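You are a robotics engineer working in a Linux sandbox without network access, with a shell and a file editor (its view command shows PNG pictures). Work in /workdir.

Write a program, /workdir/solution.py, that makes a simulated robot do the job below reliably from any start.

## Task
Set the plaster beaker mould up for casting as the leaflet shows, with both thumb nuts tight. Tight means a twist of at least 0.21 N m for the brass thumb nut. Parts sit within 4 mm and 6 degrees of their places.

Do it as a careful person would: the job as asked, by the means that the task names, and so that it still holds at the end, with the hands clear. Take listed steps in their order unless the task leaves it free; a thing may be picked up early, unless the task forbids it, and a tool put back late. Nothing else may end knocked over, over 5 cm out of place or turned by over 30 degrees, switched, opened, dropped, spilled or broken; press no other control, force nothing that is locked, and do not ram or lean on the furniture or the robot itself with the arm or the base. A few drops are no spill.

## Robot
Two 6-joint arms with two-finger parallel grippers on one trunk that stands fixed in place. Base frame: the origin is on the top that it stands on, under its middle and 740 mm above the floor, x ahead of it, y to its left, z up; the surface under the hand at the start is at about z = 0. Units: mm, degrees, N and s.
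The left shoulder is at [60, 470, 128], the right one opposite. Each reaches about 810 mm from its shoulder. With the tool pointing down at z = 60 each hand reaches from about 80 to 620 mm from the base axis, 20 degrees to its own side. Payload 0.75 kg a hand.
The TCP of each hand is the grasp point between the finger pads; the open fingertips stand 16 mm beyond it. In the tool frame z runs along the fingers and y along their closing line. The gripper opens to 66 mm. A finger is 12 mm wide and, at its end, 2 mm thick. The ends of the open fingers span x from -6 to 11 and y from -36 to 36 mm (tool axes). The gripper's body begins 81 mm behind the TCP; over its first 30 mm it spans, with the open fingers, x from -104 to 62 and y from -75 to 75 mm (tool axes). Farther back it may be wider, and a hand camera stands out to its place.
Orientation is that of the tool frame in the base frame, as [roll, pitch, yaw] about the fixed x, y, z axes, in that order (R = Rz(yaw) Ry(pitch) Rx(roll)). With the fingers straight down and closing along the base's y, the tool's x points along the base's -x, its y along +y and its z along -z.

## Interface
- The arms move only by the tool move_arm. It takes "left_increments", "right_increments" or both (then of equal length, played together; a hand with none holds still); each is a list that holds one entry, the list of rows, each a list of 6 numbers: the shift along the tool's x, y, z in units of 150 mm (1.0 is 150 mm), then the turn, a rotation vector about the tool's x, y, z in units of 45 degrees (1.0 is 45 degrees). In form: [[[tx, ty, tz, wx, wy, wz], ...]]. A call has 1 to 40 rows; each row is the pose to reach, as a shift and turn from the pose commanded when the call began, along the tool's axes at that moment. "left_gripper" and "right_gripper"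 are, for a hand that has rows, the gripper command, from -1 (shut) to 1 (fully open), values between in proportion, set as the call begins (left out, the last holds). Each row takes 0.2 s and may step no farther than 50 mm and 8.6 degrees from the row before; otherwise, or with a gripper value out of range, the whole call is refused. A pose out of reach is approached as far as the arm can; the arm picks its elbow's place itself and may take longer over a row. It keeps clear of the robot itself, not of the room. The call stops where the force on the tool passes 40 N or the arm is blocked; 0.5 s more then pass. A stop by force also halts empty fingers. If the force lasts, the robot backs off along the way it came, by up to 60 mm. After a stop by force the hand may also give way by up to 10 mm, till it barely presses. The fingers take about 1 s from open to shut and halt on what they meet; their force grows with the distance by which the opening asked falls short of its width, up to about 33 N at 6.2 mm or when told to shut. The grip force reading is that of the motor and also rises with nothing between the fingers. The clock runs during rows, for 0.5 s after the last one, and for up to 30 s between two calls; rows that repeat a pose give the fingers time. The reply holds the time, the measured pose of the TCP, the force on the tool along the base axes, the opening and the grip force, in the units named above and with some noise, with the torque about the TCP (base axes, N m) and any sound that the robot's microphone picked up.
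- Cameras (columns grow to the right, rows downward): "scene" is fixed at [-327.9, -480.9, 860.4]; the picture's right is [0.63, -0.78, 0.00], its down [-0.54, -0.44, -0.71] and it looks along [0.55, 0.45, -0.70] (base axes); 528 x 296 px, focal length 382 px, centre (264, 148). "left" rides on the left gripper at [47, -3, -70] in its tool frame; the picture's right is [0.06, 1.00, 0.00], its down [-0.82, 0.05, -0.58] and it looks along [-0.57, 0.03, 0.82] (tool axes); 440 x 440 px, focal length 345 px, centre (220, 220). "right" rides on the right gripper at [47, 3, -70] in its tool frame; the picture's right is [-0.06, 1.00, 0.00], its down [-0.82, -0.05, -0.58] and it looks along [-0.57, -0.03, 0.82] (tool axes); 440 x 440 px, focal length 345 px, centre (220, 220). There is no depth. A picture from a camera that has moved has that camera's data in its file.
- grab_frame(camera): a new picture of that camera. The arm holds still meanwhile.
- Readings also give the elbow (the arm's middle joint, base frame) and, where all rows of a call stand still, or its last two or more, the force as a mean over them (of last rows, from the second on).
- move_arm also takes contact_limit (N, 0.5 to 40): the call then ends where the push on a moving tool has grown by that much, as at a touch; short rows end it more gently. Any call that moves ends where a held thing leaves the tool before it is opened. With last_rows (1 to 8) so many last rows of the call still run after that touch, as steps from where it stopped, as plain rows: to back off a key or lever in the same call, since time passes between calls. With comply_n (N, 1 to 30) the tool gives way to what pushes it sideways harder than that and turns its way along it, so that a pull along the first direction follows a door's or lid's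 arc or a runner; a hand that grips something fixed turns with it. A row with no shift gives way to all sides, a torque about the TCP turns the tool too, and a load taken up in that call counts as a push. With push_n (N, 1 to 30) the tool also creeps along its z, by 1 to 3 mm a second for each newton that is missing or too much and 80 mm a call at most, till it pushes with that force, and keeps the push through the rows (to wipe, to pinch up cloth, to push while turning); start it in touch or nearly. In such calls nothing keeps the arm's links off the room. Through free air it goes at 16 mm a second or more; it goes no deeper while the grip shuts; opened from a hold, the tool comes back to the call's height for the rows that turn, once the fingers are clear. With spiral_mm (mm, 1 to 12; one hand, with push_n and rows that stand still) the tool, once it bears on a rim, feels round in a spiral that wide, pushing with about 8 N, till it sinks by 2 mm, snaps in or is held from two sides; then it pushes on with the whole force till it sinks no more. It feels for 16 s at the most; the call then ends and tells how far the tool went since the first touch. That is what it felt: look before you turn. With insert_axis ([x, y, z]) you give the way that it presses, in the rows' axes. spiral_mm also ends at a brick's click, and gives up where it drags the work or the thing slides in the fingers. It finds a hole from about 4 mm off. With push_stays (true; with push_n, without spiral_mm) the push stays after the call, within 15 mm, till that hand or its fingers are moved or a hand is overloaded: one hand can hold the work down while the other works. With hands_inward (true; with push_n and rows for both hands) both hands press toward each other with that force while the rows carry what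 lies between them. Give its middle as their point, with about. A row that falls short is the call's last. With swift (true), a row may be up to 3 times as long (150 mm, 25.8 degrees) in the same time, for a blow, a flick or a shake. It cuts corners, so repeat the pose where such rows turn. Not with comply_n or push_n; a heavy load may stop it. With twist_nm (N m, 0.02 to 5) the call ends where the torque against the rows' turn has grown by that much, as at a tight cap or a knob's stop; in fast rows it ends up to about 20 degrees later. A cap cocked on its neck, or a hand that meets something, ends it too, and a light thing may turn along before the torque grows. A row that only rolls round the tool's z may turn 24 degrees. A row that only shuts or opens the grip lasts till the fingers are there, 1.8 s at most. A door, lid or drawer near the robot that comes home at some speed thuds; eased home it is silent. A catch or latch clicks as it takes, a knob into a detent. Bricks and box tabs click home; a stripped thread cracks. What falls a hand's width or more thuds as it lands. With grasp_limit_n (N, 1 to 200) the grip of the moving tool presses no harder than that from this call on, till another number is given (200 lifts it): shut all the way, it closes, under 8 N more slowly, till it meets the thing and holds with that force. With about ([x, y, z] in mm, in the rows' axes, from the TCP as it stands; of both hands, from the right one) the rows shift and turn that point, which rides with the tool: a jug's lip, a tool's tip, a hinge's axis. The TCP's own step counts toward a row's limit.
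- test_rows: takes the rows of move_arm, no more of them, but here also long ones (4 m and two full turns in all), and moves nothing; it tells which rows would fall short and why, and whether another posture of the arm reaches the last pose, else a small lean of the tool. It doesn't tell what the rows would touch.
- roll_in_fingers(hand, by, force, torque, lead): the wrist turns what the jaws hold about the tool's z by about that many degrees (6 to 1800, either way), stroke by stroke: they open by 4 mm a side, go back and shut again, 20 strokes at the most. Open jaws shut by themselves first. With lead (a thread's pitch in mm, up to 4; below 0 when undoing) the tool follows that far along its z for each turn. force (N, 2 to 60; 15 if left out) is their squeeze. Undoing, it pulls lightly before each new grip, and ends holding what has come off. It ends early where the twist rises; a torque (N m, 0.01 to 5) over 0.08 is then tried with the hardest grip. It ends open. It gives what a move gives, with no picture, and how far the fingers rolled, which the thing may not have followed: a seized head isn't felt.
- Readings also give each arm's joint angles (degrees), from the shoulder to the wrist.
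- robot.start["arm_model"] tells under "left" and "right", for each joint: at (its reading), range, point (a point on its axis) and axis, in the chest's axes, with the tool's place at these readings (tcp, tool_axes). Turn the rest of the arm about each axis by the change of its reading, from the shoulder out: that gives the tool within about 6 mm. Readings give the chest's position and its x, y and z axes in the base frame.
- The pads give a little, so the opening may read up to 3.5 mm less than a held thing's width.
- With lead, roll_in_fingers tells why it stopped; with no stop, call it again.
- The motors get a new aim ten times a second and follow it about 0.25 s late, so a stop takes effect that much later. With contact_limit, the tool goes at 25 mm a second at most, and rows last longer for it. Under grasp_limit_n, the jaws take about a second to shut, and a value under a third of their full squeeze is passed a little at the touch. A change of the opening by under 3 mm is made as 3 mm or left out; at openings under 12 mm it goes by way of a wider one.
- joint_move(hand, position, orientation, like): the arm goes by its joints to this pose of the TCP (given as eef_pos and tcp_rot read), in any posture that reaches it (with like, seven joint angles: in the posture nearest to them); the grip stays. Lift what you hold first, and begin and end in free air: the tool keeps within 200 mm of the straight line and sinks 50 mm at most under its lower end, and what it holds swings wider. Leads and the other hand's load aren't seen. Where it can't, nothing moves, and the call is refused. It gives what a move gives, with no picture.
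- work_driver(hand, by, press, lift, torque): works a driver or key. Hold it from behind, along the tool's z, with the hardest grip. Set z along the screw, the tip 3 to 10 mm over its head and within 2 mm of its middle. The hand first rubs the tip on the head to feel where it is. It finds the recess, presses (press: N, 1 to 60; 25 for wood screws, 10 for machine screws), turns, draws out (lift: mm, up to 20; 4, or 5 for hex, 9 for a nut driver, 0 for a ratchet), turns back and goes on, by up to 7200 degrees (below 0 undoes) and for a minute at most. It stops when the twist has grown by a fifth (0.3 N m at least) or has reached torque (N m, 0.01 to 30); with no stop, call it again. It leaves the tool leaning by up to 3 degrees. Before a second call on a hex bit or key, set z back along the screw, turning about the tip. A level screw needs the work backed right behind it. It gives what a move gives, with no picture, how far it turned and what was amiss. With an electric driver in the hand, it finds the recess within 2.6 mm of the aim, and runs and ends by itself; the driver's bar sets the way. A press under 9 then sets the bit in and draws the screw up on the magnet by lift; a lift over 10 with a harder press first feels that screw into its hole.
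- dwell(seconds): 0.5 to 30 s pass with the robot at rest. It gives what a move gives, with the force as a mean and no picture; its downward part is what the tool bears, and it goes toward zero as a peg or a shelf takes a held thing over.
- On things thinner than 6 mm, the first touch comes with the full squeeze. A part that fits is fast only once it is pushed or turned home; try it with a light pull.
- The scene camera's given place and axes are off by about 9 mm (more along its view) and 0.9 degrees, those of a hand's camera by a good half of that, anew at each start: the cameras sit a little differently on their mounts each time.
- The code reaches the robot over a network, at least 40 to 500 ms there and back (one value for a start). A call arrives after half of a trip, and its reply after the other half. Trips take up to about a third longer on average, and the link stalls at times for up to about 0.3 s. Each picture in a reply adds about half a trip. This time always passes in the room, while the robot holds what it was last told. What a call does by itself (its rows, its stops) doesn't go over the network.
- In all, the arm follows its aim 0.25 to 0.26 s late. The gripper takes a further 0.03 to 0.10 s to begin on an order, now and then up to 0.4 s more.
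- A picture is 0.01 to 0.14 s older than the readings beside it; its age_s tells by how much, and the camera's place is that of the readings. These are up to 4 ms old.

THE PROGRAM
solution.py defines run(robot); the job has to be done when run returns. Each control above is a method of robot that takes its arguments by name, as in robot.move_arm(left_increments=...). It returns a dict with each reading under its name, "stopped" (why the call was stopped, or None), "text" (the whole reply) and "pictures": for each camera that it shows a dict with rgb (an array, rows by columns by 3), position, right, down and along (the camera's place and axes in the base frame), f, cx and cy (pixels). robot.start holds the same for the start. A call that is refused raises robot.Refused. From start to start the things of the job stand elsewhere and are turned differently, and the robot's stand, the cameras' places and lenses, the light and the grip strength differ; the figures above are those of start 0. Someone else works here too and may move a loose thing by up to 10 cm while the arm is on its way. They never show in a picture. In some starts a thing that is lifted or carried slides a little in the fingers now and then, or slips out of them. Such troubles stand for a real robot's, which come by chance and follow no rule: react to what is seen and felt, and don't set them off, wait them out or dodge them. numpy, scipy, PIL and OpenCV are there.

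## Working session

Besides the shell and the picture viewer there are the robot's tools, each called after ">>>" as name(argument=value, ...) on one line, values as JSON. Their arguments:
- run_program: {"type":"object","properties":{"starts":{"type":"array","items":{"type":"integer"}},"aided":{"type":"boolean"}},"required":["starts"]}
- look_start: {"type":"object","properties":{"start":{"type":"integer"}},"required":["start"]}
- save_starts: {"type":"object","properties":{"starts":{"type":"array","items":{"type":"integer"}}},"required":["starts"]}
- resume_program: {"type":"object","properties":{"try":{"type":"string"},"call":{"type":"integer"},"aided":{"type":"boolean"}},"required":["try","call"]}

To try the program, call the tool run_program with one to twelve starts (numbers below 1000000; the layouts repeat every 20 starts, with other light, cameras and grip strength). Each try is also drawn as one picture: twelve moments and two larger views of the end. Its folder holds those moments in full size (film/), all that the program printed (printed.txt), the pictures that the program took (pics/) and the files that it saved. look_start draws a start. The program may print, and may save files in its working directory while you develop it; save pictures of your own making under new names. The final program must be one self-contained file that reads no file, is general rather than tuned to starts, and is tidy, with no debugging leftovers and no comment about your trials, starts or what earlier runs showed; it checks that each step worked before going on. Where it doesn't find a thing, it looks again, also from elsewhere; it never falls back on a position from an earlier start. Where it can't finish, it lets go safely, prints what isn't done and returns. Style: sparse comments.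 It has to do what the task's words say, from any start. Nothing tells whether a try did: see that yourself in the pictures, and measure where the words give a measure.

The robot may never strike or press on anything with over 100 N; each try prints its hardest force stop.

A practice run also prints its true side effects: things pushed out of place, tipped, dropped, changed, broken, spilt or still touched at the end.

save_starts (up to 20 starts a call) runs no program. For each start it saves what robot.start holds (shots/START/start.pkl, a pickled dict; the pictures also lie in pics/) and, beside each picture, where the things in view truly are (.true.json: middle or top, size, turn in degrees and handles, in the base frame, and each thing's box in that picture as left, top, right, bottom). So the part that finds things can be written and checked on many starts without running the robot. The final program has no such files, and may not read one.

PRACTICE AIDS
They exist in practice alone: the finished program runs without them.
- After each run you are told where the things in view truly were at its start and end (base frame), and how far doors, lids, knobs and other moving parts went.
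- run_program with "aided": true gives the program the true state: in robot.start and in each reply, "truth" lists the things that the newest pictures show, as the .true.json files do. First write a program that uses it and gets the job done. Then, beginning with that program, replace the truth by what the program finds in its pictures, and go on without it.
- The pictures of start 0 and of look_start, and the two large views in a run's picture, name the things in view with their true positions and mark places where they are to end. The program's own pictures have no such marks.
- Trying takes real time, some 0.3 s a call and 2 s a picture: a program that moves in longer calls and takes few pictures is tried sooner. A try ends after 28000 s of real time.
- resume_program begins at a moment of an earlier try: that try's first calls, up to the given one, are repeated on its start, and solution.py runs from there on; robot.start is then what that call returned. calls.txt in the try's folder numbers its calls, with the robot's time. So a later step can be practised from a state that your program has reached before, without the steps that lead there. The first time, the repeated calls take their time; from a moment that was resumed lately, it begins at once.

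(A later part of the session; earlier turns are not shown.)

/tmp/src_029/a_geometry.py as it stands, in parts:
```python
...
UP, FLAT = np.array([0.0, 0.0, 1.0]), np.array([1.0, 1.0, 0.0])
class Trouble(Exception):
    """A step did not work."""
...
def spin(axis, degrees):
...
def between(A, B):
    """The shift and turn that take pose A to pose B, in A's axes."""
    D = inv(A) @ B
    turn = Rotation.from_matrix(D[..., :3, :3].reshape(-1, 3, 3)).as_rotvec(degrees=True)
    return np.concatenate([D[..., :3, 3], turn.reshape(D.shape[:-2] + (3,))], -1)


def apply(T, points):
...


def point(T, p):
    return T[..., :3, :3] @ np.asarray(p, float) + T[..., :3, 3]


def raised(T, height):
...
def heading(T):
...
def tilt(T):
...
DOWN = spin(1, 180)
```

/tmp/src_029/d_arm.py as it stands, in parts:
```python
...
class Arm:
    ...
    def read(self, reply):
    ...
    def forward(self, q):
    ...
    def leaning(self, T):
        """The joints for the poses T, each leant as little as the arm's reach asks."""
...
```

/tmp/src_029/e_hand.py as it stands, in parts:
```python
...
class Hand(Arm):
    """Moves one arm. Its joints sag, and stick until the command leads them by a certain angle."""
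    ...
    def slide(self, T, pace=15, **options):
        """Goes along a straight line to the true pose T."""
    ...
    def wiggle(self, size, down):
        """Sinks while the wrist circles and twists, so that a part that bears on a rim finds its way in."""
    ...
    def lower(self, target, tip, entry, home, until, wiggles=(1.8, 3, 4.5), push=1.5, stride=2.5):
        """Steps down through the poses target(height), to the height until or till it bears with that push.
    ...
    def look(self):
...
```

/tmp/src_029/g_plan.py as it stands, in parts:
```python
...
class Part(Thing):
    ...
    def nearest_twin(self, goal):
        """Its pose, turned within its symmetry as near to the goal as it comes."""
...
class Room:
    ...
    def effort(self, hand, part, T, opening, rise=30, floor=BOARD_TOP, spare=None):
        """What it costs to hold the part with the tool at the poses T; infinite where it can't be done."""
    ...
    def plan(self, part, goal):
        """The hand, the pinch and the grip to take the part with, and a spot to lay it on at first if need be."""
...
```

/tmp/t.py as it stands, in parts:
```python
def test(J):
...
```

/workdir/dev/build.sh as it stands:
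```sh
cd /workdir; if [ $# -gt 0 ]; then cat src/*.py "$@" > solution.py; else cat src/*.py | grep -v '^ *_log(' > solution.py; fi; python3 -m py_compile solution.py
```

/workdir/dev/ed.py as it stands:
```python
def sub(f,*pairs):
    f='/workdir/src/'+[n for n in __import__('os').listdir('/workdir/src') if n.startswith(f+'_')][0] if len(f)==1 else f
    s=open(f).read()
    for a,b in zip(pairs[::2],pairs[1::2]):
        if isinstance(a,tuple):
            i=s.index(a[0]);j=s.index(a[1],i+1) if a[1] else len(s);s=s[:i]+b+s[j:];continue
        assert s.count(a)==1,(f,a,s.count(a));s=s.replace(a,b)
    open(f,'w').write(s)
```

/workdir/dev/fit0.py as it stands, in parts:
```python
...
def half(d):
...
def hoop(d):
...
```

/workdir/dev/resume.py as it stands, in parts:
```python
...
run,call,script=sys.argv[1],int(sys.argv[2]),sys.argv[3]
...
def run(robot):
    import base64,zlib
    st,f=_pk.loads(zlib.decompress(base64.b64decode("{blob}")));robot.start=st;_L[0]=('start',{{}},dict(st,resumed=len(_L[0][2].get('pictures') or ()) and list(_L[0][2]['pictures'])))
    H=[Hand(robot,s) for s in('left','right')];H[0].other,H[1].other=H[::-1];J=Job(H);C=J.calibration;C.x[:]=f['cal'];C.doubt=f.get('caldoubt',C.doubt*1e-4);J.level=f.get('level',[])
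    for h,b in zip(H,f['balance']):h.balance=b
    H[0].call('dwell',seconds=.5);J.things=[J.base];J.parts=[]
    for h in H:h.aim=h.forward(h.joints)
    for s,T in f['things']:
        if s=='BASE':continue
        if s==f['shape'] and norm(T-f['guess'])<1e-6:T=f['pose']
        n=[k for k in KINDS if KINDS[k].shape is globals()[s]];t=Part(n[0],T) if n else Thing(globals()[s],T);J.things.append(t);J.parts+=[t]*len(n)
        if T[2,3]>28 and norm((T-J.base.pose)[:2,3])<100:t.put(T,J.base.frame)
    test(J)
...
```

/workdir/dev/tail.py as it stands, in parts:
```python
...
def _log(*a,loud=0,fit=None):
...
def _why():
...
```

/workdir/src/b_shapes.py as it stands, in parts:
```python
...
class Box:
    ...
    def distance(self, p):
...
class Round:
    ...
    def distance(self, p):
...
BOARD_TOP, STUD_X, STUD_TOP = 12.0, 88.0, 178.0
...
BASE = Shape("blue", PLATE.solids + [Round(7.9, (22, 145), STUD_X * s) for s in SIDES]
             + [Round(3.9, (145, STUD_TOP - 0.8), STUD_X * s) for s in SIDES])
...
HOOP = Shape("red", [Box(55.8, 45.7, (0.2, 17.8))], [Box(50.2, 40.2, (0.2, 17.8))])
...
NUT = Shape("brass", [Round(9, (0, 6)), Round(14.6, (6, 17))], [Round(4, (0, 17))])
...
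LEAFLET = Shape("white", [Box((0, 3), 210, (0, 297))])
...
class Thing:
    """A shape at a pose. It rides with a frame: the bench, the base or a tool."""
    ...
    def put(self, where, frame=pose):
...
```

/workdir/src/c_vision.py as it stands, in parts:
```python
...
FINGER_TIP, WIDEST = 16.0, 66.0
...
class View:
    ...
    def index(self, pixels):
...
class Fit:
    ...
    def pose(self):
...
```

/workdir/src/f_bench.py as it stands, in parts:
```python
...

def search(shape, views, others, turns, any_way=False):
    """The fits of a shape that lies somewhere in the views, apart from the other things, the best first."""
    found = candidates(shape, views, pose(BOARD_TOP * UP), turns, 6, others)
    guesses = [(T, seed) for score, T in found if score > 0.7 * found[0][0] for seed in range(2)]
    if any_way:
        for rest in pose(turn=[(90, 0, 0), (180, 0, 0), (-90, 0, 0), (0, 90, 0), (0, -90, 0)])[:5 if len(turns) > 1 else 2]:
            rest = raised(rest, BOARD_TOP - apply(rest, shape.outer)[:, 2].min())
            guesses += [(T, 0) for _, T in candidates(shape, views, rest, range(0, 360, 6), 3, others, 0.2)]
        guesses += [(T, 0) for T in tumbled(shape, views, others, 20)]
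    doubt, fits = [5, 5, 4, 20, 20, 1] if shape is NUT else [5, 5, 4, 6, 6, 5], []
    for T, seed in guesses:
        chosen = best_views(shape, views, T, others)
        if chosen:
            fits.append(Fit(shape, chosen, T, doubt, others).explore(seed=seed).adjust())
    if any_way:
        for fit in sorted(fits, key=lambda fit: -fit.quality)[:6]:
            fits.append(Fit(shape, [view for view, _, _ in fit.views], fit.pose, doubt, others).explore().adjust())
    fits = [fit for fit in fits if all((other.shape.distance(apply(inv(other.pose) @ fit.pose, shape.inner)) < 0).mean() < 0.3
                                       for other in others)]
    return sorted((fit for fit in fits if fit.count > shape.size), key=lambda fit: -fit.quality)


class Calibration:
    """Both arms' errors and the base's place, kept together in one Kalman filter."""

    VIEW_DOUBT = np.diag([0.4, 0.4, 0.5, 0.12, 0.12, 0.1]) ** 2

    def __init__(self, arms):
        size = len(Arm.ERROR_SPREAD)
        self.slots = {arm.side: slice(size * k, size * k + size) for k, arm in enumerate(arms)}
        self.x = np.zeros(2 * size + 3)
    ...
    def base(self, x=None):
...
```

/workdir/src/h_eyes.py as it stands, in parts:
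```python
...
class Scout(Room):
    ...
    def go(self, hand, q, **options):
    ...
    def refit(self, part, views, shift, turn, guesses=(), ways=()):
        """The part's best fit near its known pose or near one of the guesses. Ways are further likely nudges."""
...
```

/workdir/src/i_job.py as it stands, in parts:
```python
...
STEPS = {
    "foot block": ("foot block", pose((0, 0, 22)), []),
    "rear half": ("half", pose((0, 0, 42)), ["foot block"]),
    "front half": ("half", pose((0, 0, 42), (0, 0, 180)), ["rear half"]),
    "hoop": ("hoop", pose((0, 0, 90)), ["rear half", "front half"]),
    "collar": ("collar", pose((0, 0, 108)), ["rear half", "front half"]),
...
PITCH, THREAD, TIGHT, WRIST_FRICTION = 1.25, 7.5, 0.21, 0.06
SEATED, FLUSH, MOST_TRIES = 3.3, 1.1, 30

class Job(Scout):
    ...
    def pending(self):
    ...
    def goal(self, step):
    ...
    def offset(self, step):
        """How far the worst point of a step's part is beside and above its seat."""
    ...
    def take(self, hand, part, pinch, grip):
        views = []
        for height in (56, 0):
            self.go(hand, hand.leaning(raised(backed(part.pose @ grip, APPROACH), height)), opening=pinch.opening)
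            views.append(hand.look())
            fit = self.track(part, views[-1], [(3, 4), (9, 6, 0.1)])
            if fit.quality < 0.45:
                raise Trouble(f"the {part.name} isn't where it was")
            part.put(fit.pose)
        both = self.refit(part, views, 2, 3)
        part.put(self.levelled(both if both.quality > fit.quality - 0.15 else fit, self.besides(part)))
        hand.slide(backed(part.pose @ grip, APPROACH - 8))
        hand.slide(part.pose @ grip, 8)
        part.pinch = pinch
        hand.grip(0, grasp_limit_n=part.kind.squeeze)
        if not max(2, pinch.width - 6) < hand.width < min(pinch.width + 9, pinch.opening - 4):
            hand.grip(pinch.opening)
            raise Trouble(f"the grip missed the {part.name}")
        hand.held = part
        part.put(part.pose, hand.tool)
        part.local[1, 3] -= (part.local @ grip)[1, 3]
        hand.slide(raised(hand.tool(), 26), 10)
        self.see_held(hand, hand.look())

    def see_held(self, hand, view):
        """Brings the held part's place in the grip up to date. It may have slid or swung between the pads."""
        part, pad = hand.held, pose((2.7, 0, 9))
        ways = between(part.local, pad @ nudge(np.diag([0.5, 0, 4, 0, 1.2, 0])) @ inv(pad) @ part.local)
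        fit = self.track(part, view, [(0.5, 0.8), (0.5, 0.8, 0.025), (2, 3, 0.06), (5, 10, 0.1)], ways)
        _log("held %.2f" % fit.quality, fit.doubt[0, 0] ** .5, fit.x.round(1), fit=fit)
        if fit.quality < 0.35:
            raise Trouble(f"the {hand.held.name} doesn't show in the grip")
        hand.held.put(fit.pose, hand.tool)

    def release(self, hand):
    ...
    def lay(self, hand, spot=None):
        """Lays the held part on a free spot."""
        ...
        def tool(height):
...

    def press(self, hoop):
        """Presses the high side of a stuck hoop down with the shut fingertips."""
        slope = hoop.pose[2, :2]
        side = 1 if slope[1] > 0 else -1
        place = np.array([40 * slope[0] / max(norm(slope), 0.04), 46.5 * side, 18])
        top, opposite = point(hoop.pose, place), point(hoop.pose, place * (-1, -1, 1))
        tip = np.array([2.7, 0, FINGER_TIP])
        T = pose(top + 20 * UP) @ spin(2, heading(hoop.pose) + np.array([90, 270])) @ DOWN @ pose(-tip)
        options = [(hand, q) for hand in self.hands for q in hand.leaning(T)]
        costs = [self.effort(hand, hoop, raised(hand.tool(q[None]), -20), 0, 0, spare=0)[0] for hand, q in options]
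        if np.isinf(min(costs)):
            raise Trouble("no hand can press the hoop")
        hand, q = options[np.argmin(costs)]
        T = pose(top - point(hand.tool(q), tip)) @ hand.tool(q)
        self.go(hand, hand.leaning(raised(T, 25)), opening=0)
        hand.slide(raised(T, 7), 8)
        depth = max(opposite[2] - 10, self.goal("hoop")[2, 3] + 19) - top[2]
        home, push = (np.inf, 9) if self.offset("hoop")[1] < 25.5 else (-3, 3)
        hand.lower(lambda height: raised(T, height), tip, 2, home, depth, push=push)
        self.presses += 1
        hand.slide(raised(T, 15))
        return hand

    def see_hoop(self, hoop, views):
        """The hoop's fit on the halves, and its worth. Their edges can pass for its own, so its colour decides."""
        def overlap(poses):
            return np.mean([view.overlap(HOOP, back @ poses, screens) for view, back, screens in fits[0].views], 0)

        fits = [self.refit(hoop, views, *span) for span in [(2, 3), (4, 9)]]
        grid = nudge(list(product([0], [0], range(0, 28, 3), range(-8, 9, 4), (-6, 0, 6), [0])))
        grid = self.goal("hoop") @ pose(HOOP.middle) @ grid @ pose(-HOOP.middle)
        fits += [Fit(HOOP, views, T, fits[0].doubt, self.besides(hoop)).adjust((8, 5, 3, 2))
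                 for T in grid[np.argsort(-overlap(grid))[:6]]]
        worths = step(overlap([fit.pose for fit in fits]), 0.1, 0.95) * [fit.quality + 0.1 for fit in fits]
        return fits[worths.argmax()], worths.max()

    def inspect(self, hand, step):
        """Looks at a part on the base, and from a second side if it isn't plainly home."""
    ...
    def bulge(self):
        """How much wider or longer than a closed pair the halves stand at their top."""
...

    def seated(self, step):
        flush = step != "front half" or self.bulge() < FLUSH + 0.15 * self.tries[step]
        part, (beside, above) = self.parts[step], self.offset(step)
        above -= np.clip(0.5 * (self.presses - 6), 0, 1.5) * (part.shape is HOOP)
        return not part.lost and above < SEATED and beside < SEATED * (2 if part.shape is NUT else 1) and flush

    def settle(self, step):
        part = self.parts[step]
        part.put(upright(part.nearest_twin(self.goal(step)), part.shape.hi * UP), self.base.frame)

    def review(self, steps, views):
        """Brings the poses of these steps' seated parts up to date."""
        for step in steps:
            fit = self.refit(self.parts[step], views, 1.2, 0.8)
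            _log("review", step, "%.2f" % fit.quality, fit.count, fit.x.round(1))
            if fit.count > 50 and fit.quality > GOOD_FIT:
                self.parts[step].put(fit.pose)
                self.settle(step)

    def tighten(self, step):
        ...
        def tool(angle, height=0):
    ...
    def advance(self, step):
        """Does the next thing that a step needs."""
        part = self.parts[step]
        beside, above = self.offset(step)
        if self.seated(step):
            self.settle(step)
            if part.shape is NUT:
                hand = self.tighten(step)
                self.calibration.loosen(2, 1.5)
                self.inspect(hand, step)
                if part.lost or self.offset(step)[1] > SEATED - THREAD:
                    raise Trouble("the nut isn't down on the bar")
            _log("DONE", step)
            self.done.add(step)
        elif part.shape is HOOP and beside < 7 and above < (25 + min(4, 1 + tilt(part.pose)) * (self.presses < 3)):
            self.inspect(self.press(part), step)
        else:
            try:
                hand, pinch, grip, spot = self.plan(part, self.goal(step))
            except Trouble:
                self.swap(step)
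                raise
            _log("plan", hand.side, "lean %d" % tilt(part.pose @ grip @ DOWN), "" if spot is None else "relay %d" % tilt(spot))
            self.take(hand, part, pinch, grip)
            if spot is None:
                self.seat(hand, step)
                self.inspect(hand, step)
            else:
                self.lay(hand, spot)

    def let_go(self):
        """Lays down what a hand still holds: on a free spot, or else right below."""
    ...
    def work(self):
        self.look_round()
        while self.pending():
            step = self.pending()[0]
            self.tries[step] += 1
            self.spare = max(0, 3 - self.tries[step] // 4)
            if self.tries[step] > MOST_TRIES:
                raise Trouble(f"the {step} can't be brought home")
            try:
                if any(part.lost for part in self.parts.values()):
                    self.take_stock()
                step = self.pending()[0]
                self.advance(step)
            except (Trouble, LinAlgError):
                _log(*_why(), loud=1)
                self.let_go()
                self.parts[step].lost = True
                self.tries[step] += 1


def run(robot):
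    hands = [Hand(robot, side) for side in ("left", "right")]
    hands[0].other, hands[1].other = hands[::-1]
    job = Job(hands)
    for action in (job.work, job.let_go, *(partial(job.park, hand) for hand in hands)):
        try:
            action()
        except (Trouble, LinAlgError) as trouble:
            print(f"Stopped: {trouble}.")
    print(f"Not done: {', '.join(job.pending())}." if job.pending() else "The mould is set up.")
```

```bash
cd /workdir; python3 - <<'E'
s=open('dev/resume.py').read()
i=s.index("    H[0].call('dwell'");j=s.index("    test(J)")
s=s[:i]+'''    H[0].call('dwell',seconds=.5);P=list(J.parts.items())
    for h in H:h.aim=h.forward(h.joints)
    for s,T in f['things']:
        sh=globals()[s]
        if s==f['shape'] and norm(T-f['guess'])<1e-6:T=f['pose']
        if sh is BASE:t=J.base
        elif P and P[0][1].shape is sh:
            k,t=P.pop(0);t.put(T);t.lost=False
            if T[2,3]>28 and norm((T-J.base.pose)[:2,3])<100:t.put(T,J.base.frame)
        else:t=Thing(sh,T)
        J.things.append(t)
    for k in STEPS:
        if max(J.offset(k))>4:break
        J.done.add(k)
'''+s[j:]
open('dev/resume.py','w').write(s)
E
cat > /tmp/e.py <<'E'
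exec(open('/workdir/dev/ed.py').read())
sub('i',("    def press(self, hoop):","    def see_hoop("),'''    def press(self, hoop):
        """Presses the high side of a stuck hoop down with the shut fingertips. A wall on the halves is drawn off them."""
        slope, perched = hoop.pose[2, :2], self.offset("hoop")[1] > 25.5
        wall = np.eye(3)[0 if perched and abs(slope[0]) > abs(slope[1]) else 1] * np.where(hoop.pose[2, :3] > 0, 1, -1)
        place = np.where(wall, wall * (56, 46.5, 0), np.r_[(30, 40) * slope / max(norm(slope), 0.04), 18])
        place -= 2 * wall * perched
        top, opposite = point(hoop.pose, place), point(hoop.pose, place * (-1, -1, 1))
        tip = np.array([2.7, 0, FINGER_TIP])
        T = pose(top + 20 * UP) @ spin(2, heading(hoop.pose) + np.array([90, 270])) @ DOWN @ pose(-tip)
        options = [(hand, q) for hand in self.hands for q in hand.leaning(T)]
        costs = [self.effort(hand, hoop, raised(hand.tool(q[None]), -20), 0, 0, spare=0)[0] for hand, q in options]
        if np.isinf(min(costs)):
            raise Trouble("no hand can press the hoop")
        hand, q = options[np.argmin(costs)]
        T = pose(top - point(hand.tool(q), tip)) @ hand.tool(q)
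        self.go(hand, hand.leaning(raised(T, 25)), opening=0)
        hand.slide(raised(T, 7), 8)
        depth = max(opposite[2] - 10, self.goal("hoop")[2, 3] + 19) - top[2]
        if perched:
            hand.lower(lambda height: raised(T, height), tip, 2, -3, depth, push=3, drag=hoop.pose[:3, :3] @ wall * FLAT * 2)
        else:
            hand.lower(lambda height: raised(T, height), tip, 2, np.inf, depth, push=9)
        self.presses += 1
        hand.slide(raised(T, 15))
        return hand

''')
E
python3 dev/show.py 031_start58 187 187 -z 2 -q -p
```

```text
(no output)
```

View /workdir/v/a.png

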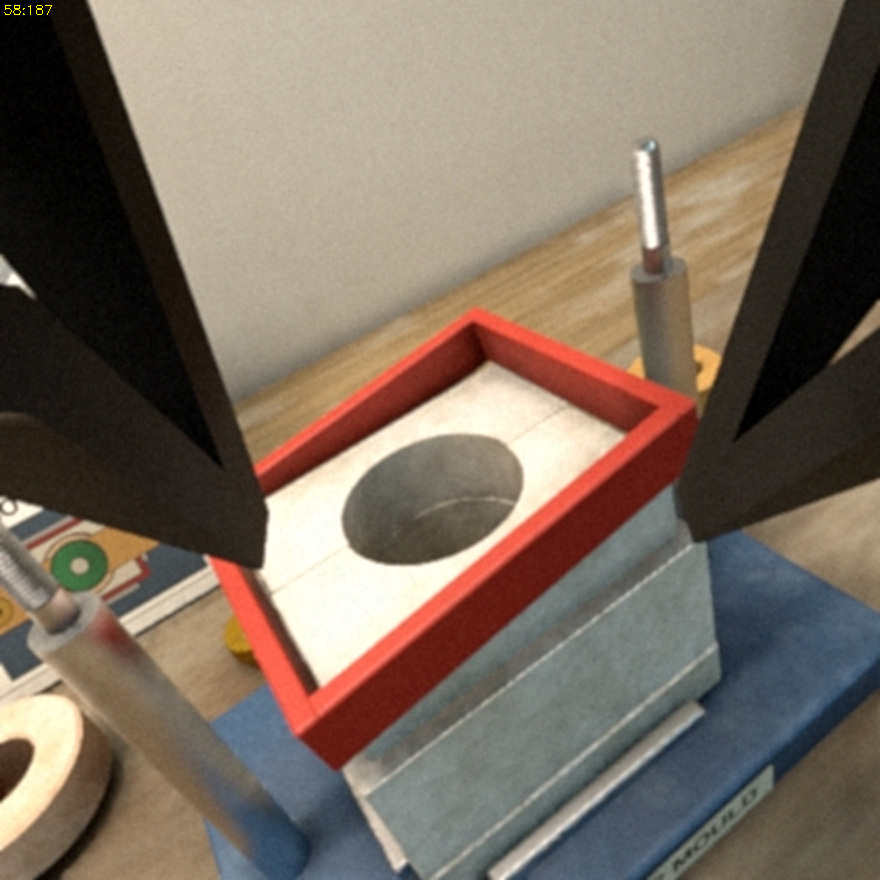

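```bash
cd /workdir; cat > /tmp/e.py <<'E'
exec(open('/workdir/dev/ed.py').read())
sub('i',("        slope = hoop.pose[2, :2]","        top, opposite ="),'''        slope, perched = hoop.pose[2, :2], self.offset("hoop")[1] > PERCHED
        axis = 0 if perched and abs(slope[0]) > abs(slope[1]) else 1
        place = np.r_[(40, 25) * slope / max(norm(slope), 0.04), 18]
        place[axis] = np.copysign((54, 46.5)[axis], slope[axis])
''','heading(hoop.pose) + np.array([90, 270])','heading(hoop.pose) + 90 * axis + np.array([0, 180])',
'(np.inf, 9) if self.offset("hoop")[1] < 25.5 else (-3, 3)','(-3, 3) if perched else (np.inf, 9)',
'SEATED, FLUSH, MOST_TRIES = 3.3, 1.1, 30','SEATED, FLUSH, PERCHED, MOST_TRIES = 3.3, 1.1, 25.5, 30')
E
python3 /tmp/e.py
cat > /tmp/t.py <<'E'
def show(J):
    p=J.parts['hoop'];g=J.goal('hoop');P=inv(g)@p.nearest_twin(g)
    print(between(pose(),P).round(1),(apply(P,[(50.2,40.2,0),(-50.2,40.2,0),(-50.2,-40.2,0),(50.2,-40.2,0)])[:,2]-27).round(),'bulge %.1f'%J.bulge())
def test(J):
    show(J)
    for _ in range(3):
        J.inspect(J.press(J.parts['hoop']),'hoop');show(J)
        if J.offset('hoop')[1]<24:break
E
python3 dev/resume.py 031_start58 187 /tmp/t.py
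```

```text
(no output)
```

>>> resume_program(try="031_start58", call=187, aided=true)

```text
start 58: the program ran to its end; ended at 489 s after 61 calls; force stops 0; side effects: none; picture: runs/032_start58/film.png
truly, at the start (base frame, mm): mould clamp base middle [315.0, 36.0, 101.0], turned -89.0 degrees; plaster foot block middle [394.0, 327.0, 29.0], turned -89.0 degrees; plaster mould half middle [286.0, 325.0, 50.0], turned -89.0 degrees; plaster mould half middle [158.0, 259.0, 50.0], turned 128.0 degrees; mould hoop middle [454.0, -327.0, 18.0], turned -77.0 degrees; plaster pouring collar middle [411.0, 213.0, 28.0], turned -89.0 degrees; wooden clamp bar middle [165.0, -248.0, 18.0], turned 58.0 degrees; slip funnel middle [439.0, 19.0, 39.0], turned -81.0 degrees; brass thumb nut middle [423.0, 105.0, 21.0], turned 102.0 degrees; brass thumb nut middle [315.0, -215.0, 21.0], turned -87.0 degrees; wooden funnel ring middle [409.0, -138.0, 24.0], turned -89.0 degrees; mould board middle [315.0, 36.0, 6.0], turned -89.0 degrees; mould leaflet middle [590.0, 295.0, 133.0], turned -90.0 degrees
truly, at the end (base frame, mm): mould clamp base middle [315.0, 36.0, 101.0], turned -89.0 degrees; plaster foot block middle [315.0, 35.0, 51.0], turned -89.0 degrees; plaster mould half middle [339.0, 36.0, 92.0], turned -88.0 degrees; plaster mould half middle [294.0, 34.0, 92.0], turned 93.0 degrees; mould hoop middle [316.0, 37.0, 132.0], turned 93.0 degrees; plaster pouring collar middle [411.0, 213.0, 28.0], turned -89.0 degrees; wooden clamp bar middle [165.0, -248.0, 18.0], turned 58.0 degrees; slip funnel middle [439.0, 19.0, 39.0], turned -81.0 degrees; brass thumb nut middle [423.0, 105.0, 21.0], turned 102.0 degrees; mould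 board middle [315.0, 36.0, 6.0], turned -89.0 degrees; orange t-shirt middle [309.0, 571.0, 35.0], its own corners (two of the hem, then the upper outer ends) [[229.0, 576.0, 2.0], [306.0, 595.0, 2.0], [326.0, 471.0, 1.0], [249.0, 643.0, 3.0]], the middle of its top edge [402.0, 519.0, 2.0], 18% lying open; wooden funnel ring middle [409.0, -138.0, 24.0], turned -89.0 degrees; mould leaflet middle [590.0, 295.0, 133.0], turned -90.0 degrees
[-0.6 -0.2 22.3 -0.  -6.8  0.4] [  1. -11. -11.   1.] bulge 0.2
[-0.5  0.3 22.3  0.  -6.8  0.4] [  1. -11. -11.   1.] bulge 0.8
[-0.5  0.4 22.1 -0.  -6.1  0.5] [  0. -10. -10.   0.] bulge 0.7
[-0.7  0.3 21.8 -0.  -6.7  0.4] [  1. -11. -11.   1.] bulge 0.8
```

```bash
cd /workdir; python3 dev/log.py 032_start58 1 20 "mould h" | cut -c1-170; cat > /tmp/t.py <<'E'
def show(J):
    p=J.parts['hoop'];g=J.goal('hoop');P=inv(g)@p.nearest_twin(g)
    print(between(pose(),P).round(1),(apply(P,[(50.2,40.2,0),(-50.2,40.2,0),(-50.2,-40.2,0),(50.2,-40.2,0)])[:,2]-27).round(),'bulge %.1f'%J.bulge())
def test(J):
    show(J);low=Hand.lower
    for push in (9,16):
        Hand.lower=lambda s,t,tip,e,home,until,**k:low(s,t,tip,e,-3,until,wiggles=(2,),push=push)
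        J.inspect(J.press(J.parts['hoop']),'hoop');show(J)
        if J.offset('hoop')[1]<24:break
E
python3 dev/resume.py 031_start58 187 /tmp/t.py
```

```text
1 l  [264.4 469.5 299.1] t17 F [-0.3 -0.4  2.4] Tz -0.02 w 66.0 0.0  
2 r swing/travel [318.6 -14.1 194.2] t0 F [1.7 2.3 3. ] Tz -0.02 w 0.0 25.0  
3 r take_aim/travel [318.4 -14.8 194.2] t0 F [ 0.1  0.  -0.7] Tz -0.01 w 0.0 25.8  
4 r swing/travel [318.6 -17.  185. ] t2 F [-1.2 -3.5  0.9] Tz -0.03 w 0.0 24.8  
5 r slide/press [319.5 -15.6 168.7] t2 F [ 7.2 12.9  3.8] Tz 0.0 w 0.0 25.1  
6 r lower/press [319.5 -15.7 166. ] t2 F [ 7.3 13.1  3.8] Tz -0.02 w 0.0 24.9  
7 r lower/press [319.2 -16.6 163.8] t2 F [ 7.7 13.5  3.6] Tz -0.02 w 0.0 25.1  
8 r lower/press [319.4 -16.1 163. ] t2 F [ 6.8 12.2  3.2] Tz -0.01 w 0.0 25.1  
9 r lower/press [319.1 -16.5 162.5] t1 F [ 6.1 12.7  5.9] Tz 0.01 w 0.0 25.1  
10 r lower/press [319.1 -16.6 162.5] t1 F [ 6.5 11.5  6. ] Tz 0.0 w 0.0 25.7  
11 r lower/press [319.  -16.7 162.5] t1 F [ 6.6 11.3  6.5] Tz 0.02 w 0.0 24.8  
12 r lower/press [319.  -16.8 162.5] t1 F [ 5.3 10.5  9.1] Tz 0.05 w 0.0 25.1  
13 r wiggle/lower [319.5 -17.6 162.7] t1 F [-0.6 -0.4  0.2] Tz 0.01 w 0.0 25.7  
14 r lower/press [319.5 -17.7 162.6] t1 F [ 4.5  9.3 10.3] Tz -0.04 w 0.0 25.1  
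15 r wiggle/lower [319.6 -17.7 162.5] t1 F [-2.3 -4.1 -0.4] Tz 0.05 w 0.0 24.6  
16 r lower/press [319.5 -17.8 162.5] t1 F [0.4 1.2 3.9] Tz 0.02 w 0.0 25.4  
17 r lower/press [320.  -17.5 162.1] t1 F [ 5.1  5.7 13. ] Tz 0.02 w 0.0 24.8  
18 r wiggle/lower [320.8 -17.3 162. ] t2 F [ 3.6  6.2 12.8] Tz 0.02 w 0.0 25.2  
19 r slide/press [318.8 -16.8 175.6] t2 F [ -6.  -12.1  -5.5] Tz -0.03 w 0.0 25.4  
20 r swing/travel [312.   -7.8 207.5] t14 F [ 6.2 11.5  2.6] Tz -0.05 w 66.0 0.0  
```

>>> resume_program(try="031_start58", call=187, aided=true)

```text
start 58: the program ran to its end; ended at 434 s after 46 calls; force stops 0; side effects: none; picture: runs/033_start58/film.png
truly, at the start (base frame, mm): mould clamp base middle [315.0, 36.0, 101.0], turned -89.0 degrees; plaster foot block middle [394.0, 327.0, 29.0], turned -89.0 degrees; plaster mould half middle [286.0, 325.0, 50.0], turned -89.0 degrees; plaster mould half middle [158.0, 259.0, 50.0], turned 128.0 degrees; mould hoop middle [454.0, -327.0, 18.0], turned -77.0 degrees; plaster pouring collar middle [411.0, 213.0, 28.0], turned -89.0 degrees; wooden clamp bar middle [165.0, -248.0, 18.0], turned 58.0 degrees; slip funnel middle [439.0, 19.0, 39.0], turned -81.0 degrees; brass thumb nut middle [423.0, 105.0, 21.0], turned 102.0 degrees; brass thumb nut middle [315.0, -215.0, 21.0], turned -87.0 degrees; wooden funnel ring middle [409.0, -138.0, 24.0], turned -89.0 degrees; mould board middle [315.0, 36.0, 6.0], turned -89.0 degrees; mould leaflet middle [590.0, 295.0, 133.0], turned -90.0 degrees
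truly, at the end (base frame, mm): mould clamp base middle [315.0, 36.0, 101.0], turned -89.0 degrees; plaster foot block middle [315.0, 36.0, 51.0], turned -89.0 degrees; plaster mould half middle [337.0, 37.0, 91.0], turned -88.0 degrees; plaster mould half middle [293.0, 36.0, 91.0], turned 92.0 degrees; mould hoop middle [315.0, 38.0, 132.0], turned 92.0 degrees; plaster pouring collar middle [411.0, 213.0, 28.0], turned -89.0 degrees; wooden clamp bar middle [165.0, -248.0, 18.0], turned 58.0 degrees; slip funnel middle [439.0, 19.0, 39.0], turned -81.0 degrees; brass thumb nut middle [423.0, 105.0, 21.0], turned 102.0 degrees; mould board middle [315.0, 36.0, 6.0], turned -89.0 degrees; orange t-shirt middle [309.0, 571.0, 35.0], its own corners (two of the hem, then the upper outer ends) [[229.0, 576.0, 2.0], [306.0, 595.0, 2.0], [326.0, 471.0, 1.0], [249.0, 643.0, 3.0]], the middle of its top edge [402.0, 519.0, 2.0], 18% lying open; wooden funnel ring middle [409.0, -138.0, 24.0], turned -89.0 degrees; mould leaflet middle [590.0, 295.0, 133.0], turned -90.0 degrees
[-0.6 -0.2 22.3 -0.  -6.8  0.4] [  1. -11. -11.   1.] bulge 0.2
[-0.6 -0.1 22.2 -0.  -6.8  0.6] [  1. -11. -11.   1.] bulge 0.0
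[-0.7  0.  21.8  0.2 -6.8  0.7] [  1. -11. -11.   1.] bulge 0.1
```

```bash
cd /workdir; cat > /tmp/e.py <<'E'
exec(open('/workdir/dev/ed.py').read())
sub('i',("        axis = 0 if perched","        top, opposite ="),'''        place = np.array([40 * slope[0] / max(norm(slope), 0.04), np.copysign(46.5, slope[1]), 18])
''','heading(hoop.pose) + 90 * axis + np.array([0, 180])','heading(hoop.pose) + np.array([90, 270])')
E
python3 /tmp/e.py
cat > /tmp/t.py <<'E'
def show(J):
    p=J.parts['hoop'];g=J.goal('hoop');P=inv(g)@p.nearest_twin(g)
    print(between(pose(),P).round(1),(apply(P,[(50.2,40.2,0),(-50.2,40.2,0),(-50.2,-40.2,0),(50.2,-40.2,0)])[:,2]-27).round(),'bulge %.1f'%J.bulge())
def test(J):
    show(J)
    for _ in range(3):
        J.inspect(J.press(J.parts['hoop']),'hoop');show(J)
        if J.offset('hoop')[1]<24:break
E
python3 dev/resume.py 031_start58 206 /tmp/t.py
```

```text
(no output)
```

>>> resume_program(try="031_start58", call=206, aided=true)

```text
start 58: the program ran to its end; ended at 549 s after 79 calls; force stops 0; side effects: none; picture: runs/034_start58/film.png
truly, at the start (base frame, mm): mould clamp base middle [315.0, 36.0, 101.0], turned -89.0 degrees; plaster foot block middle [394.0, 327.0, 29.0], turned -89.0 degrees; plaster mould half middle [286.0, 325.0, 50.0], turned -89.0 degrees; plaster mould half middle [158.0, 259.0, 50.0], turned 128.0 degrees; mould hoop middle [454.0, -327.0, 18.0], turned -77.0 degrees; plaster pouring collar middle [411.0, 213.0, 28.0], turned -89.0 degrees; wooden clamp bar middle [165.0, -248.0, 18.0], turned 58.0 degrees; slip funnel middle [439.0, 19.0, 39.0], turned -81.0 degrees; brass thumb nut middle [423.0, 105.0, 21.0], turned 102.0 degrees; brass thumb nut middle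 [315.0, -215.0, 21.0], turned -87.0 degrees; wooden funnel ring middle [409.0, -138.0, 24.0], turned -89.0 degrees; mould board middle [315.0, 36.0, 6.0], turned -89.0 degrees; mould leaflet middle [590.0, 295.0, 133.0], turned -90.0 degrees
truly, at the end (base frame, mm): mould clamp base middle [315.0, 36.0, 101.0], turned -89.0 degrees; plaster foot block middle [314.0, 36.0, 51.0], turned -89.0 degrees; plaster mould half middle [336.0, 37.0, 92.0], turned -88.0 degrees; plaster mould half middle [292.0, 36.0, 92.0], turned 92.0 degrees; mould hoop middle [315.0, 37.0, 124.0], turned 93.0 degrees; plaster pouring collar middle [411.0, 213.0, 28.0], turned -89.0 degrees; wooden clamp bar middle [165.0, -248.0, 18.0], turned 58.0 degrees; slip funnel middle [439.0, 19.0, 39.0], turned -81.0 degrees; brass thumb nut middle [315.0, -215.0, 21.0], turned -87.0 degrees; mould board middle [315.0, 36.0, 6.0], turned -89.0 degrees; wooden funnel ring middle [409.0, -138.0, 24.0], turned -89.0 degrees; mould leaflet middle [590.0, 295.0, 133.0], turned -90.0 degrees
[-0.8  0.7 21.8  6.1 -7.2  0.8] [  5.  -7. -16.  -3.] bulge 0.8
[-0.5  0.2 21.  -0.2 -6.9  0.3] [ -0. -12. -12.   0.] bulge 1.2
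[-1.1  0.6 21.8  8.9 -7.2  0.4] [  7.  -5. -18.  -5.] bulge 1.0
[-0.2 -0.7 13.1 -6.6 -2.7 -0.1] [-16. -21. -12.  -7.] bulge 0.2
```

```bash
cd /workdir; cat > /tmp/e.py <<'E'
exec(open('/workdir/dev/ed.py').read())
sub('i',"        top, opposite =",'''        end = perched and abs(slope[0]) > 0.06 and abs(slope[1]) > 0.05
        place = np.array([np.copysign(54, slope[0]), 0, 18]) if end else place
        top, opposite =''','heading(hoop.pose) + np.array([90, 270])','heading(hoop.pose) + np.array([90, 270]) - 90 * end',
'(-3, 3) if perched else','(-3, 6 if end else 3) if perched else')
E
python3 /tmp/e.py
python3 dev/resume.py 031_start58 206 /tmp/t.py
```

```text
(no output)
```

>>> resume_program(try="031_start58", call=206, aided=true)

```text
start 58: the program ran to its end; ended at 529 s after 67 calls; force stops 0; side effects: none; picture: runs/035_start58/film.png
truly, at the start (base frame, mm): mould clamp base middle [315.0, 36.0, 101.0], turned -89.0 degrees; plaster foot block middle [394.0, 327.0, 29.0], turned -89.0 degrees; plaster mould half middle [286.0, 325.0, 50.0], turned -89.0 degrees; plaster mould half middle [158.0, 259.0, 50.0], turned 128.0 degrees; mould hoop middle [454.0, -327.0, 18.0], turned -77.0 degrees; plaster pouring collar middle [411.0, 213.0, 28.0], turned -89.0 degrees; wooden clamp bar middle [165.0, -248.0, 18.0], turned 58.0 degrees; slip funnel middle [439.0, 19.0, 39.0], turned -81.0 degrees; brass thumb nut middle [423.0, 105.0, 21.0], turned 102.0 degrees; brass thumb nut middle [315.0, -215.0, 21.0], turned -87.0 degrees; wooden funnel ring middle [409.0, -138.0, 24.0], turned -89.0 degrees; mould board middle [315.0, 36.0, 6.0], turned -89.0 degrees; mould leaflet middle [590.0, 295.0, 133.0], turned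 -90.0 degrees
truly, at the end (base frame, mm): mould clamp base middle [315.0, 36.0, 101.0], turned -89.0 degrees; plaster foot block middle [316.0, 36.0, 51.0], turned -88.0 degrees; plaster mould half middle [338.0, 37.0, 92.0], turned -86.0 degrees; plaster mould half middle [294.0, 35.0, 92.0], turned 94.0 degrees; mould hoop middle [316.0, 38.0, 132.0], turned 94.0 degrees; plaster pouring collar middle [411.0, 213.0, 28.0], turned -89.0 degrees; wooden clamp bar middle [165.0, -248.0, 18.0], turned 58.0 degrees; slip funnel middle [439.0, 19.0, 39.0], turned -81.0 degrees; brass thumb nut middle [423.0, 105.0, 21.0], turned 102.0 degrees; brass thumb nut middle [315.0, -215.0, 21.0], turned -87.0 degrees; mould board middle [315.0, 36.0, 6.0], turned -89.0 degrees; wooden funnel ring middle [409.0, -138.0, 24.0], turned -89.0 degrees; orange t-shirt middle [309.0, 571.0, 35.0], its own corners (two of the hem, then the upper outer ends) [[229.0, 576.0, 2.0], [306.0, 595.0, 2.0], [326.0, 471.0, 1.0], [249.0, 643.0, 3.0]], the middle of its top edge [402.0, 519.0, 2.0], 18% lying open; mould leaflet middle [590.0, 295.0, 133.0], turned -90.0 degrees
[-0.8  0.7 21.8  6.1 -7.2  0.8] [  5.  -7. -16.  -3.] bulge 0.8
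[-0.9  0.8 21.8  6.2 -7.3  0.2] [  6.  -7. -16.  -3.] bulge 0.9
[-0.7  0.7 21.7  6.7 -7.   0.5] [  6.  -7. -16.  -4.] bulge 1.0
[-1.   0.6 21.7  6.7 -7.   0.6] [  5.  -7. -16.  -4.] bulge 0.9
```

```bash
cd /workdir; cat > /tmp/e.py <<'E'
exec(open('/workdir/dev/ed.py').read())
sub('i',("        end = perched","        top, opposite ="),'','np.array([90, 270]) - 90 * end','np.array([90, 270])','6 if end else 3','3',
'''        hand.slide(raised(hand.tool(), 26), 10)
        self.see_held(hand, hand.look())
''','''        self.lift(hand, hand.tool())

    def lift(self, hand, start, height=26):
        """Lifts the held part. A half that comes up with the hoop is set back and shaken off."""
        halves = [self.parts[step] for step in STEPS["hoop"][2] if hand.held.shape is HOOP and hand.held.bottom > 80]
        for size in (2.5, 4, 4):
            hand.slide(raised(start, height), 10)
            view = hand.look()
            fits = [self.refit(half, [view], 2, 2, [raised(half.pose, height)]) for half in halves]
            if not any(fit.count > 50 and fit.pose[2, 3] > half.bottom + height / 2 for fit, half in zip(fits, halves)):
                return self.see_held(hand, view)
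            _log("half hangs", loud=1)
            hand.slide(raised(start, 2), 5)
            hand.wiggle(size, 2)
        self.release(hand)
        self.presses = 0
        raise Trouble("a half is wedged in the hoop")
''',"above < (25 + min(4, 1 + tilt(part.pose)) * (self.presses < 3)):","above < PERCHED + (min(10, tilt(part.pose)) * (tilt(part.pose) < 14)\n                                                                      * (self.presses < 7)):")
E
python3 /tmp/e.py
cat > /tmp/t.py <<'E'
def show(J):
    p=J.parts['hoop'];g=J.goal('hoop');P=inv(g)@p.nearest_twin(g)
    print(between(pose(),P).round(1),(apply(P,[(50.2,40.2,0),(-50.2,40.2,0),(-50.2,-40.2,0),(50.2,-40.2,0)])[:,2]-27).round(),'bulge %.1f'%J.bulge())
def test(J):
    show(J);J.presses=7;J.advance('hoop');show(J)
E
python3 dev/resume.py 031_start58 206 /tmp/t.py
```

```text
(no output)
```

>>> resume_program(try="031_start58", call=206, aided=true)

```text
start 58: the program ran to its end; ended at 486 s after 55 calls; force stops 0; side effects: none; picture: runs/036_start58/film.png
truly, at the start (base frame, mm): mould clamp base middle [315.0, 36.0, 101.0], turned -89.0 degrees; plaster foot block middle [394.0, 327.0, 29.0], turned -89.0 degrees; plaster mould half middle [286.0, 325.0, 50.0], turned -89.0 degrees; plaster mould half middle [158.0, 259.0, 50.0], turned 128.0 degrees; mould hoop middle [454.0, -327.0, 18.0], turned -77.0 degrees; plaster pouring collar middle [411.0, 213.0, 28.0], turned -89.0 degrees; wooden clamp bar middle [165.0, -248.0, 18.0], turned 58.0 degrees; slip funnel middle [439.0, 19.0, 39.0], turned -81.0 degrees; brass thumb nut middle [423.0, 105.0, 21.0], turned 102.0 degrees; brass thumb nut middle [315.0, -215.0, 21.0], turned -87.0 degrees; wooden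 funnel ring middle [409.0, -138.0, 24.0], turned -89.0 degrees; mould board middle [315.0, 36.0, 6.0], turned -89.0 degrees; mould leaflet middle [590.0, 295.0, 133.0], turned -90.0 degrees
truly, at the end (base frame, mm): mould clamp base middle [315.0, 35.0, 101.0], turned -89.0 degrees; plaster foot block middle [315.0, 35.0, 51.0], turned -89.0 degrees; plaster mould half middle [339.0, 36.0, 91.0], turned -86.0 degrees; plaster mould half middle [294.0, 34.0, 91.0], turned 93.0 degrees; mould hoop middle [315.0, 35.0, 134.0], turned 93.0 degrees; plaster pouring collar middle [411.0, 213.0, 28.0], turned -89.0 degrees; wooden clamp bar middle [165.0, -248.0, 18.0], turned 58.0 degrees; slip funnel middle [439.0, 19.0, 39.0], turned -81.0 degrees; brass thumb nut middle [423.0, 105.0, 21.0], turned 102.0 degrees; mould board middle [315.0, 36.0, 6.0], turned -89.0 degrees
[-0.8  0.7 21.8  6.1 -7.2  0.8] [  5.  -7. -16.  -3.] bulge 0.8
<16 half hangs>[-0.1 -0.5 23.4  5.5 -0.5 -0.7] [ 1. -0. -8. -7.] bulge 1.7
```

```bash
cd /workdir; python3 dev/log.py 036_start58 14 56 "mould h" | cut -c1-170 | grep -v "lower/seat"; cat runs/036_start58/log.txt | cut -c1-90
```

```text
14 l grip/take [356.7  42.5 155.2] t10 F [-1.   0.1  2.5] Tz 0.03 w 5.0 33.1  
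15 l slide/lift [357.   43.5 177.6] t9 F [-4.9  8.8 -7.2] Tz 0.01 w 4.7 32.3  
16 pic ([337.0, 38.0, 114.0], -87.0, 1) ([293.0, 35.0, 92.0], 93.0, 0) ([314.0, 39.0, 154.0], 93.0, 10)
17 l slide/lift [358.3  42.5 160.5] t10 F [ 2.3 -1.6  5.1] Tz -0.03 w 5.3 32.8  
18 l wiggle/lift [357.6  41.5 157. ] t10 F [ 1.4 -1.3  3.7] Tz -0.06 w 5.0 33.5  
19 l slide/lift [356.2  43.2 180.7] t9 F [-5.7  8.7 -4.1] Tz -0.02 w 4.7 33.1  
20 pic ([338.0, 37.0, 92.0], -85.0, 0) ([293.0, 35.0, 92.0], 94.0, 0) ([314.0, 38.0, 156.0], 94.0, 8)
21 l swing/travel [354.3  35.8 190.5] t5 F [-5.2  8.7 -4.6] Tz -0.01 w 4.7 33.1  
22 pic ([338.0, 37.0, 92.0], -85.0, 0) ([293.0, 35.0, 92.0], 94.0, 0) ([311.0, 34.0, 168.0], 93.0, 6)
23 l slide/seat [357.6  37.2 177.2] t5 F [  7.5 -12.    2.4] Tz 0.0 w 4.7 33.2  
41 l wiggle/lower [358.9  37.2 156.9] t5 F [ 4.3 -7.8  4.1] Tz -0.06 w 4.7 33.3  
45 l wiggle/lower [359.1  37.7 156.8] t6 F [ 0.5 -2.9  5.9] Tz -0.03 w 5.0 32.9  
47 pic ([339.0, 36.0, 92.0], -86.0, 0) ([294.0, 34.0, 91.0], 93.0, 0) ([316.0, 35.0, 135.0], 93.0, 5)
48 l relax/release [358.8  38.  157. ] t6 F [ 2.  -2.6  2. ] Tz -0.03 w 4.7 33.1  
49 l grip/release [358.8  37.7 157. ] t6 F [ 1.3 -4.3  0.3] Tz 0.03 w 21.7 0.2  
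50 l slide/release [356.   39.  187.4] t6 F [-6.5 10.7 -4.4] Tz -0.04 w 21.7 0.1  
51 l swing/travel [323.2  65.6 192.7] t5 F [-0.4  1.4 -4.2] Tz -0.03 w 66.0 0.2  
52 pic ([339.0, 36.0, 91.0], -86.0, 0) ([294.0, 34.0, 91.0], 93.0, 0) ([315.0, 35.0, 134.0], 93.0, 5)
53 l swing/travel [289.8  -5.4 216.5] t13 F [  3.5 -10.8   3.9] Tz 0.02 w 66.0 0.1  
54 l swing/travel [285.  -12.1 233.5] t14 F [-4.6 13.  -6.6] Tz -0.04 w 66.0 0.1  
55 pic ([339.0, 36.0, 91.0], -86.0, 0) ([294.0, 34.0, 91.0], 93.0, 0) ([315.0, 35.0, 134.0], 93.0, 5)
1 plan left lean 9 
16 half hangs
20 held 0.93 0.7947990206483105 [-0.4  0.4 -2.2  0.5  0.8 -0.1]
22 held 0.94 0.5 [-0.1  0.1 -0.   0.4  0.1 -0.1]
22 review rear half 0.68 61 [-0.8  0.5 -0.1 -1.3 -0.  -0.4]
22 review front half 0.90 82 [ 1.  -0.7 -1.1  0.1  0.2  0.4]
47 held 0.94 0.5 [-0.1  0.1 -0.1  0.3  0.2 -0.2]
47 review rear half 0.73 42 [-0.5 -0.2  0.  -0.6  0.  -0. ]
47 review front half 0.77 17 [-0.5 -0.9 -0.1  0.3 -0.2 -0.1]
47 low [ 1.7 28.7] [ 0.2  1.4 22.1  6.4 -1.6  0.1]
52 review rear half 0.76 144 [ 0.  -0.6 -0.4 -0.9  0.7 -0.5]
52 review front half 0.93 212 [-1.1 -0.7 -0.6 -0.  -0.3 -0.6]
52 saw 1.03 [ 3.3 27.7] bulge 2.3
55 review rear half 0.95 343 [ 0.2  0.  -0.7 -0.1  0.   2.8]
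55 review front half 0.93 445 [ 0.3  0.1  0.3  0.2 -0.  -0. ]
55 saw 0.86 [ 3.1 28.2] bulge 1.7
```

```bash
cd /workdir; cat > /tmp/e.py <<'E'
exec(open('/workdir/dev/ed.py').read())
sub('i',("    def lift(self, hand","    def see_held("),'''    def lift(self, hand, start, height=26):
        """Lifts the held part. A half that comes up with the hoop is set back and shaken off."""
        halves = [self.parts[step] for step in STEPS["hoop"][2] if hand.held.shape is HOOP and hand.held.bottom > 80]
        ajar = halves and not self.flush()
        for size in (2.5, 4, 4):
            hand.slide(raised(start, height), 10)
            view = hand.look()
            fits = [self.refit(half, [view], 2, 2, [raised(half.pose, height)]) for half in halves]
            if not any(fit.count > 50 and fit.pose[2, 3] > half.bottom + height / 2 for fit, half in zip(fits, halves)):
                self.see_held(hand, view)
                if ajar:
                    raise Trouble("the halves stand ajar")
                return
            _log("half hangs", loud=1)
            hand.slide(raised(start, 2), 5)
            hand.wiggle(size, 2)
            ajar = True
        self.release(hand)
        self.presses = 0
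        raise Trouble("a half is wedged in the hoop")

''',("    def seated(self, step):","    def settle("),'''    def flush(self):
        beside, above = self.offset("hoop")
        return beside < 7 and above < PERCHED or self.bulge() < FLUSH + min(0.15 * self.tries["front half"], 1)

    def seated(self, step):
        part, (beside, above) = self.parts[step], self.offset(step)
        above -= np.clip(0.5 * (self.presses - 6), 0, 1.5) * (part.shape is HOOP)
        beside /= 2 if part.shape is NUT else 1
        return not part.lost and max(beside, above) < SEATED and (step != "front half" or self.flush())

    def pressable(self, hoop):
        """Whether the hoop is round the halves, or so nearly that a few presses may rock it on."""
        (beside, above), slant = self.offset("hoop"), tilt(hoop.pose)
        hopeful = slant < 14 and self.presses < (7 if self.flush() else 2)
        return beside < 7 and above < PERCHED + min(slant, 10) * hopeful

''',("        beside, above = self.offset(step)\n        if self.seated(step):","            self.settle(step)\n            if part.shape is NUT"),'''        on_top = [later for later in self.pending()[1:] if self.offset(later)[0] < 60 and self.parts[later].bottom > 45]
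        if self.seated(step):
''',("        elif part.shape is HOOP and beside < 7","            self.inspect(self.press"),'''        elif on_top:
            hand, pinch, grip, _ = self.plan(self.parts[on_top[-1]], self.goal(on_top[-1]))
            self.take(hand, self.parts[on_top[-1]], pinch, grip)
            self.lay(hand)
        elif part.shape is HOOP and self.pressable(part):
''','''            except (Trouble, LinAlgError):
                _log(*_why(), loud=1)
                self.let_go()
                self.parts[step].lost = True
                self.tries[step] += 1
''','''            except (Trouble, LinAlgError) as trouble:
                _log(*_why(), loud=1)
                self.let_go()
                self.parts[step].lost = True
                self.tries[step] += MOST_TRIES // 2 if "force" in str(trouble) else 1
''')
sub('f',("    fits = [fit for fit in fits if all(","class Calibration"),'''    fits = [fit for fit in fits if fit.count > shape.size and possible(shape, fit.pose, others)]
    return sorted(fits, key=lambda fit: -fit.quality)


''','def search(shape','''def possible(shape, T, others):
    """Whether a shape at that pose rests on the bench or on another thing, and is in none of them."""
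    inner, outer = apply(T, shape.inner), apply(T, shape.creases[:, :3])
    borne = outer[:, 2].min() < BOARD_TOP + 16
    for other in others:
        if (other.shape.distance(apply(inv(other.pose), inner)) < 0).mean() > 0.3:
            return False
        borne |= other.shape is not LEAFLET and other.shape.distance(apply(inv(other.pose), outer)).min() < 10
    return borne


def search(shape''')
E
python3 /tmp/e.py; grep -n "spare = " src/i_job.py; sed -n '/def advance/,/def let_go/p' src/i_job.py
```

```text
391:            self.spare = max(0, 3 - self.tries[step] // 4)
    def advance(self, step):
        """Does the next thing that a step needs."""
        part = self.parts[step]
        on_top = [later for later in self.pending()[1:] if self.offset(later)[0] < 60 and self.parts[later].bottom > 45]
        if self.seated(step):
            self.settle(step)
            if part.shape is NUT:
                hand = self.tighten(step)
                self.calibration.loosen(2, 1.5)
                self.inspect(hand, step)
                if part.lost or self.offset(step)[1] > SEATED - THREAD:
                    raise Trouble("the nut isn't down on the bar")
            _log("DONE", step)
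            self.done.add(step)
        elif on_top:
            hand, pinch, grip, _ = self.plan(self.parts[on_top[-1]], self.goal(on_top[-1]))
            self.take(hand, self.parts[on_top[-1]], pinch, grip)
            self.lay(hand)
        elif part.shape is HOOP and self.pressable(part):
            self.inspect(self.press(part), step)
        else:
            try:
                hand, pinch, grip, spot = self.plan(part, self.goal(step))
            except Trouble:
                self.swap(step)
                raise
            _log("plan", hand.side, "lean %d" % tilt(part.pose @ grip @ DOWN), "" if spot is None else "relay %d" % tilt(spot))
            self.take(hand, part, pinch, grip)
            if spot is None:
                self.seat(hand, step)
                self.inspect(hand, step)
            else:
                self.lay(hand, spot)

    def let_go(self):
```

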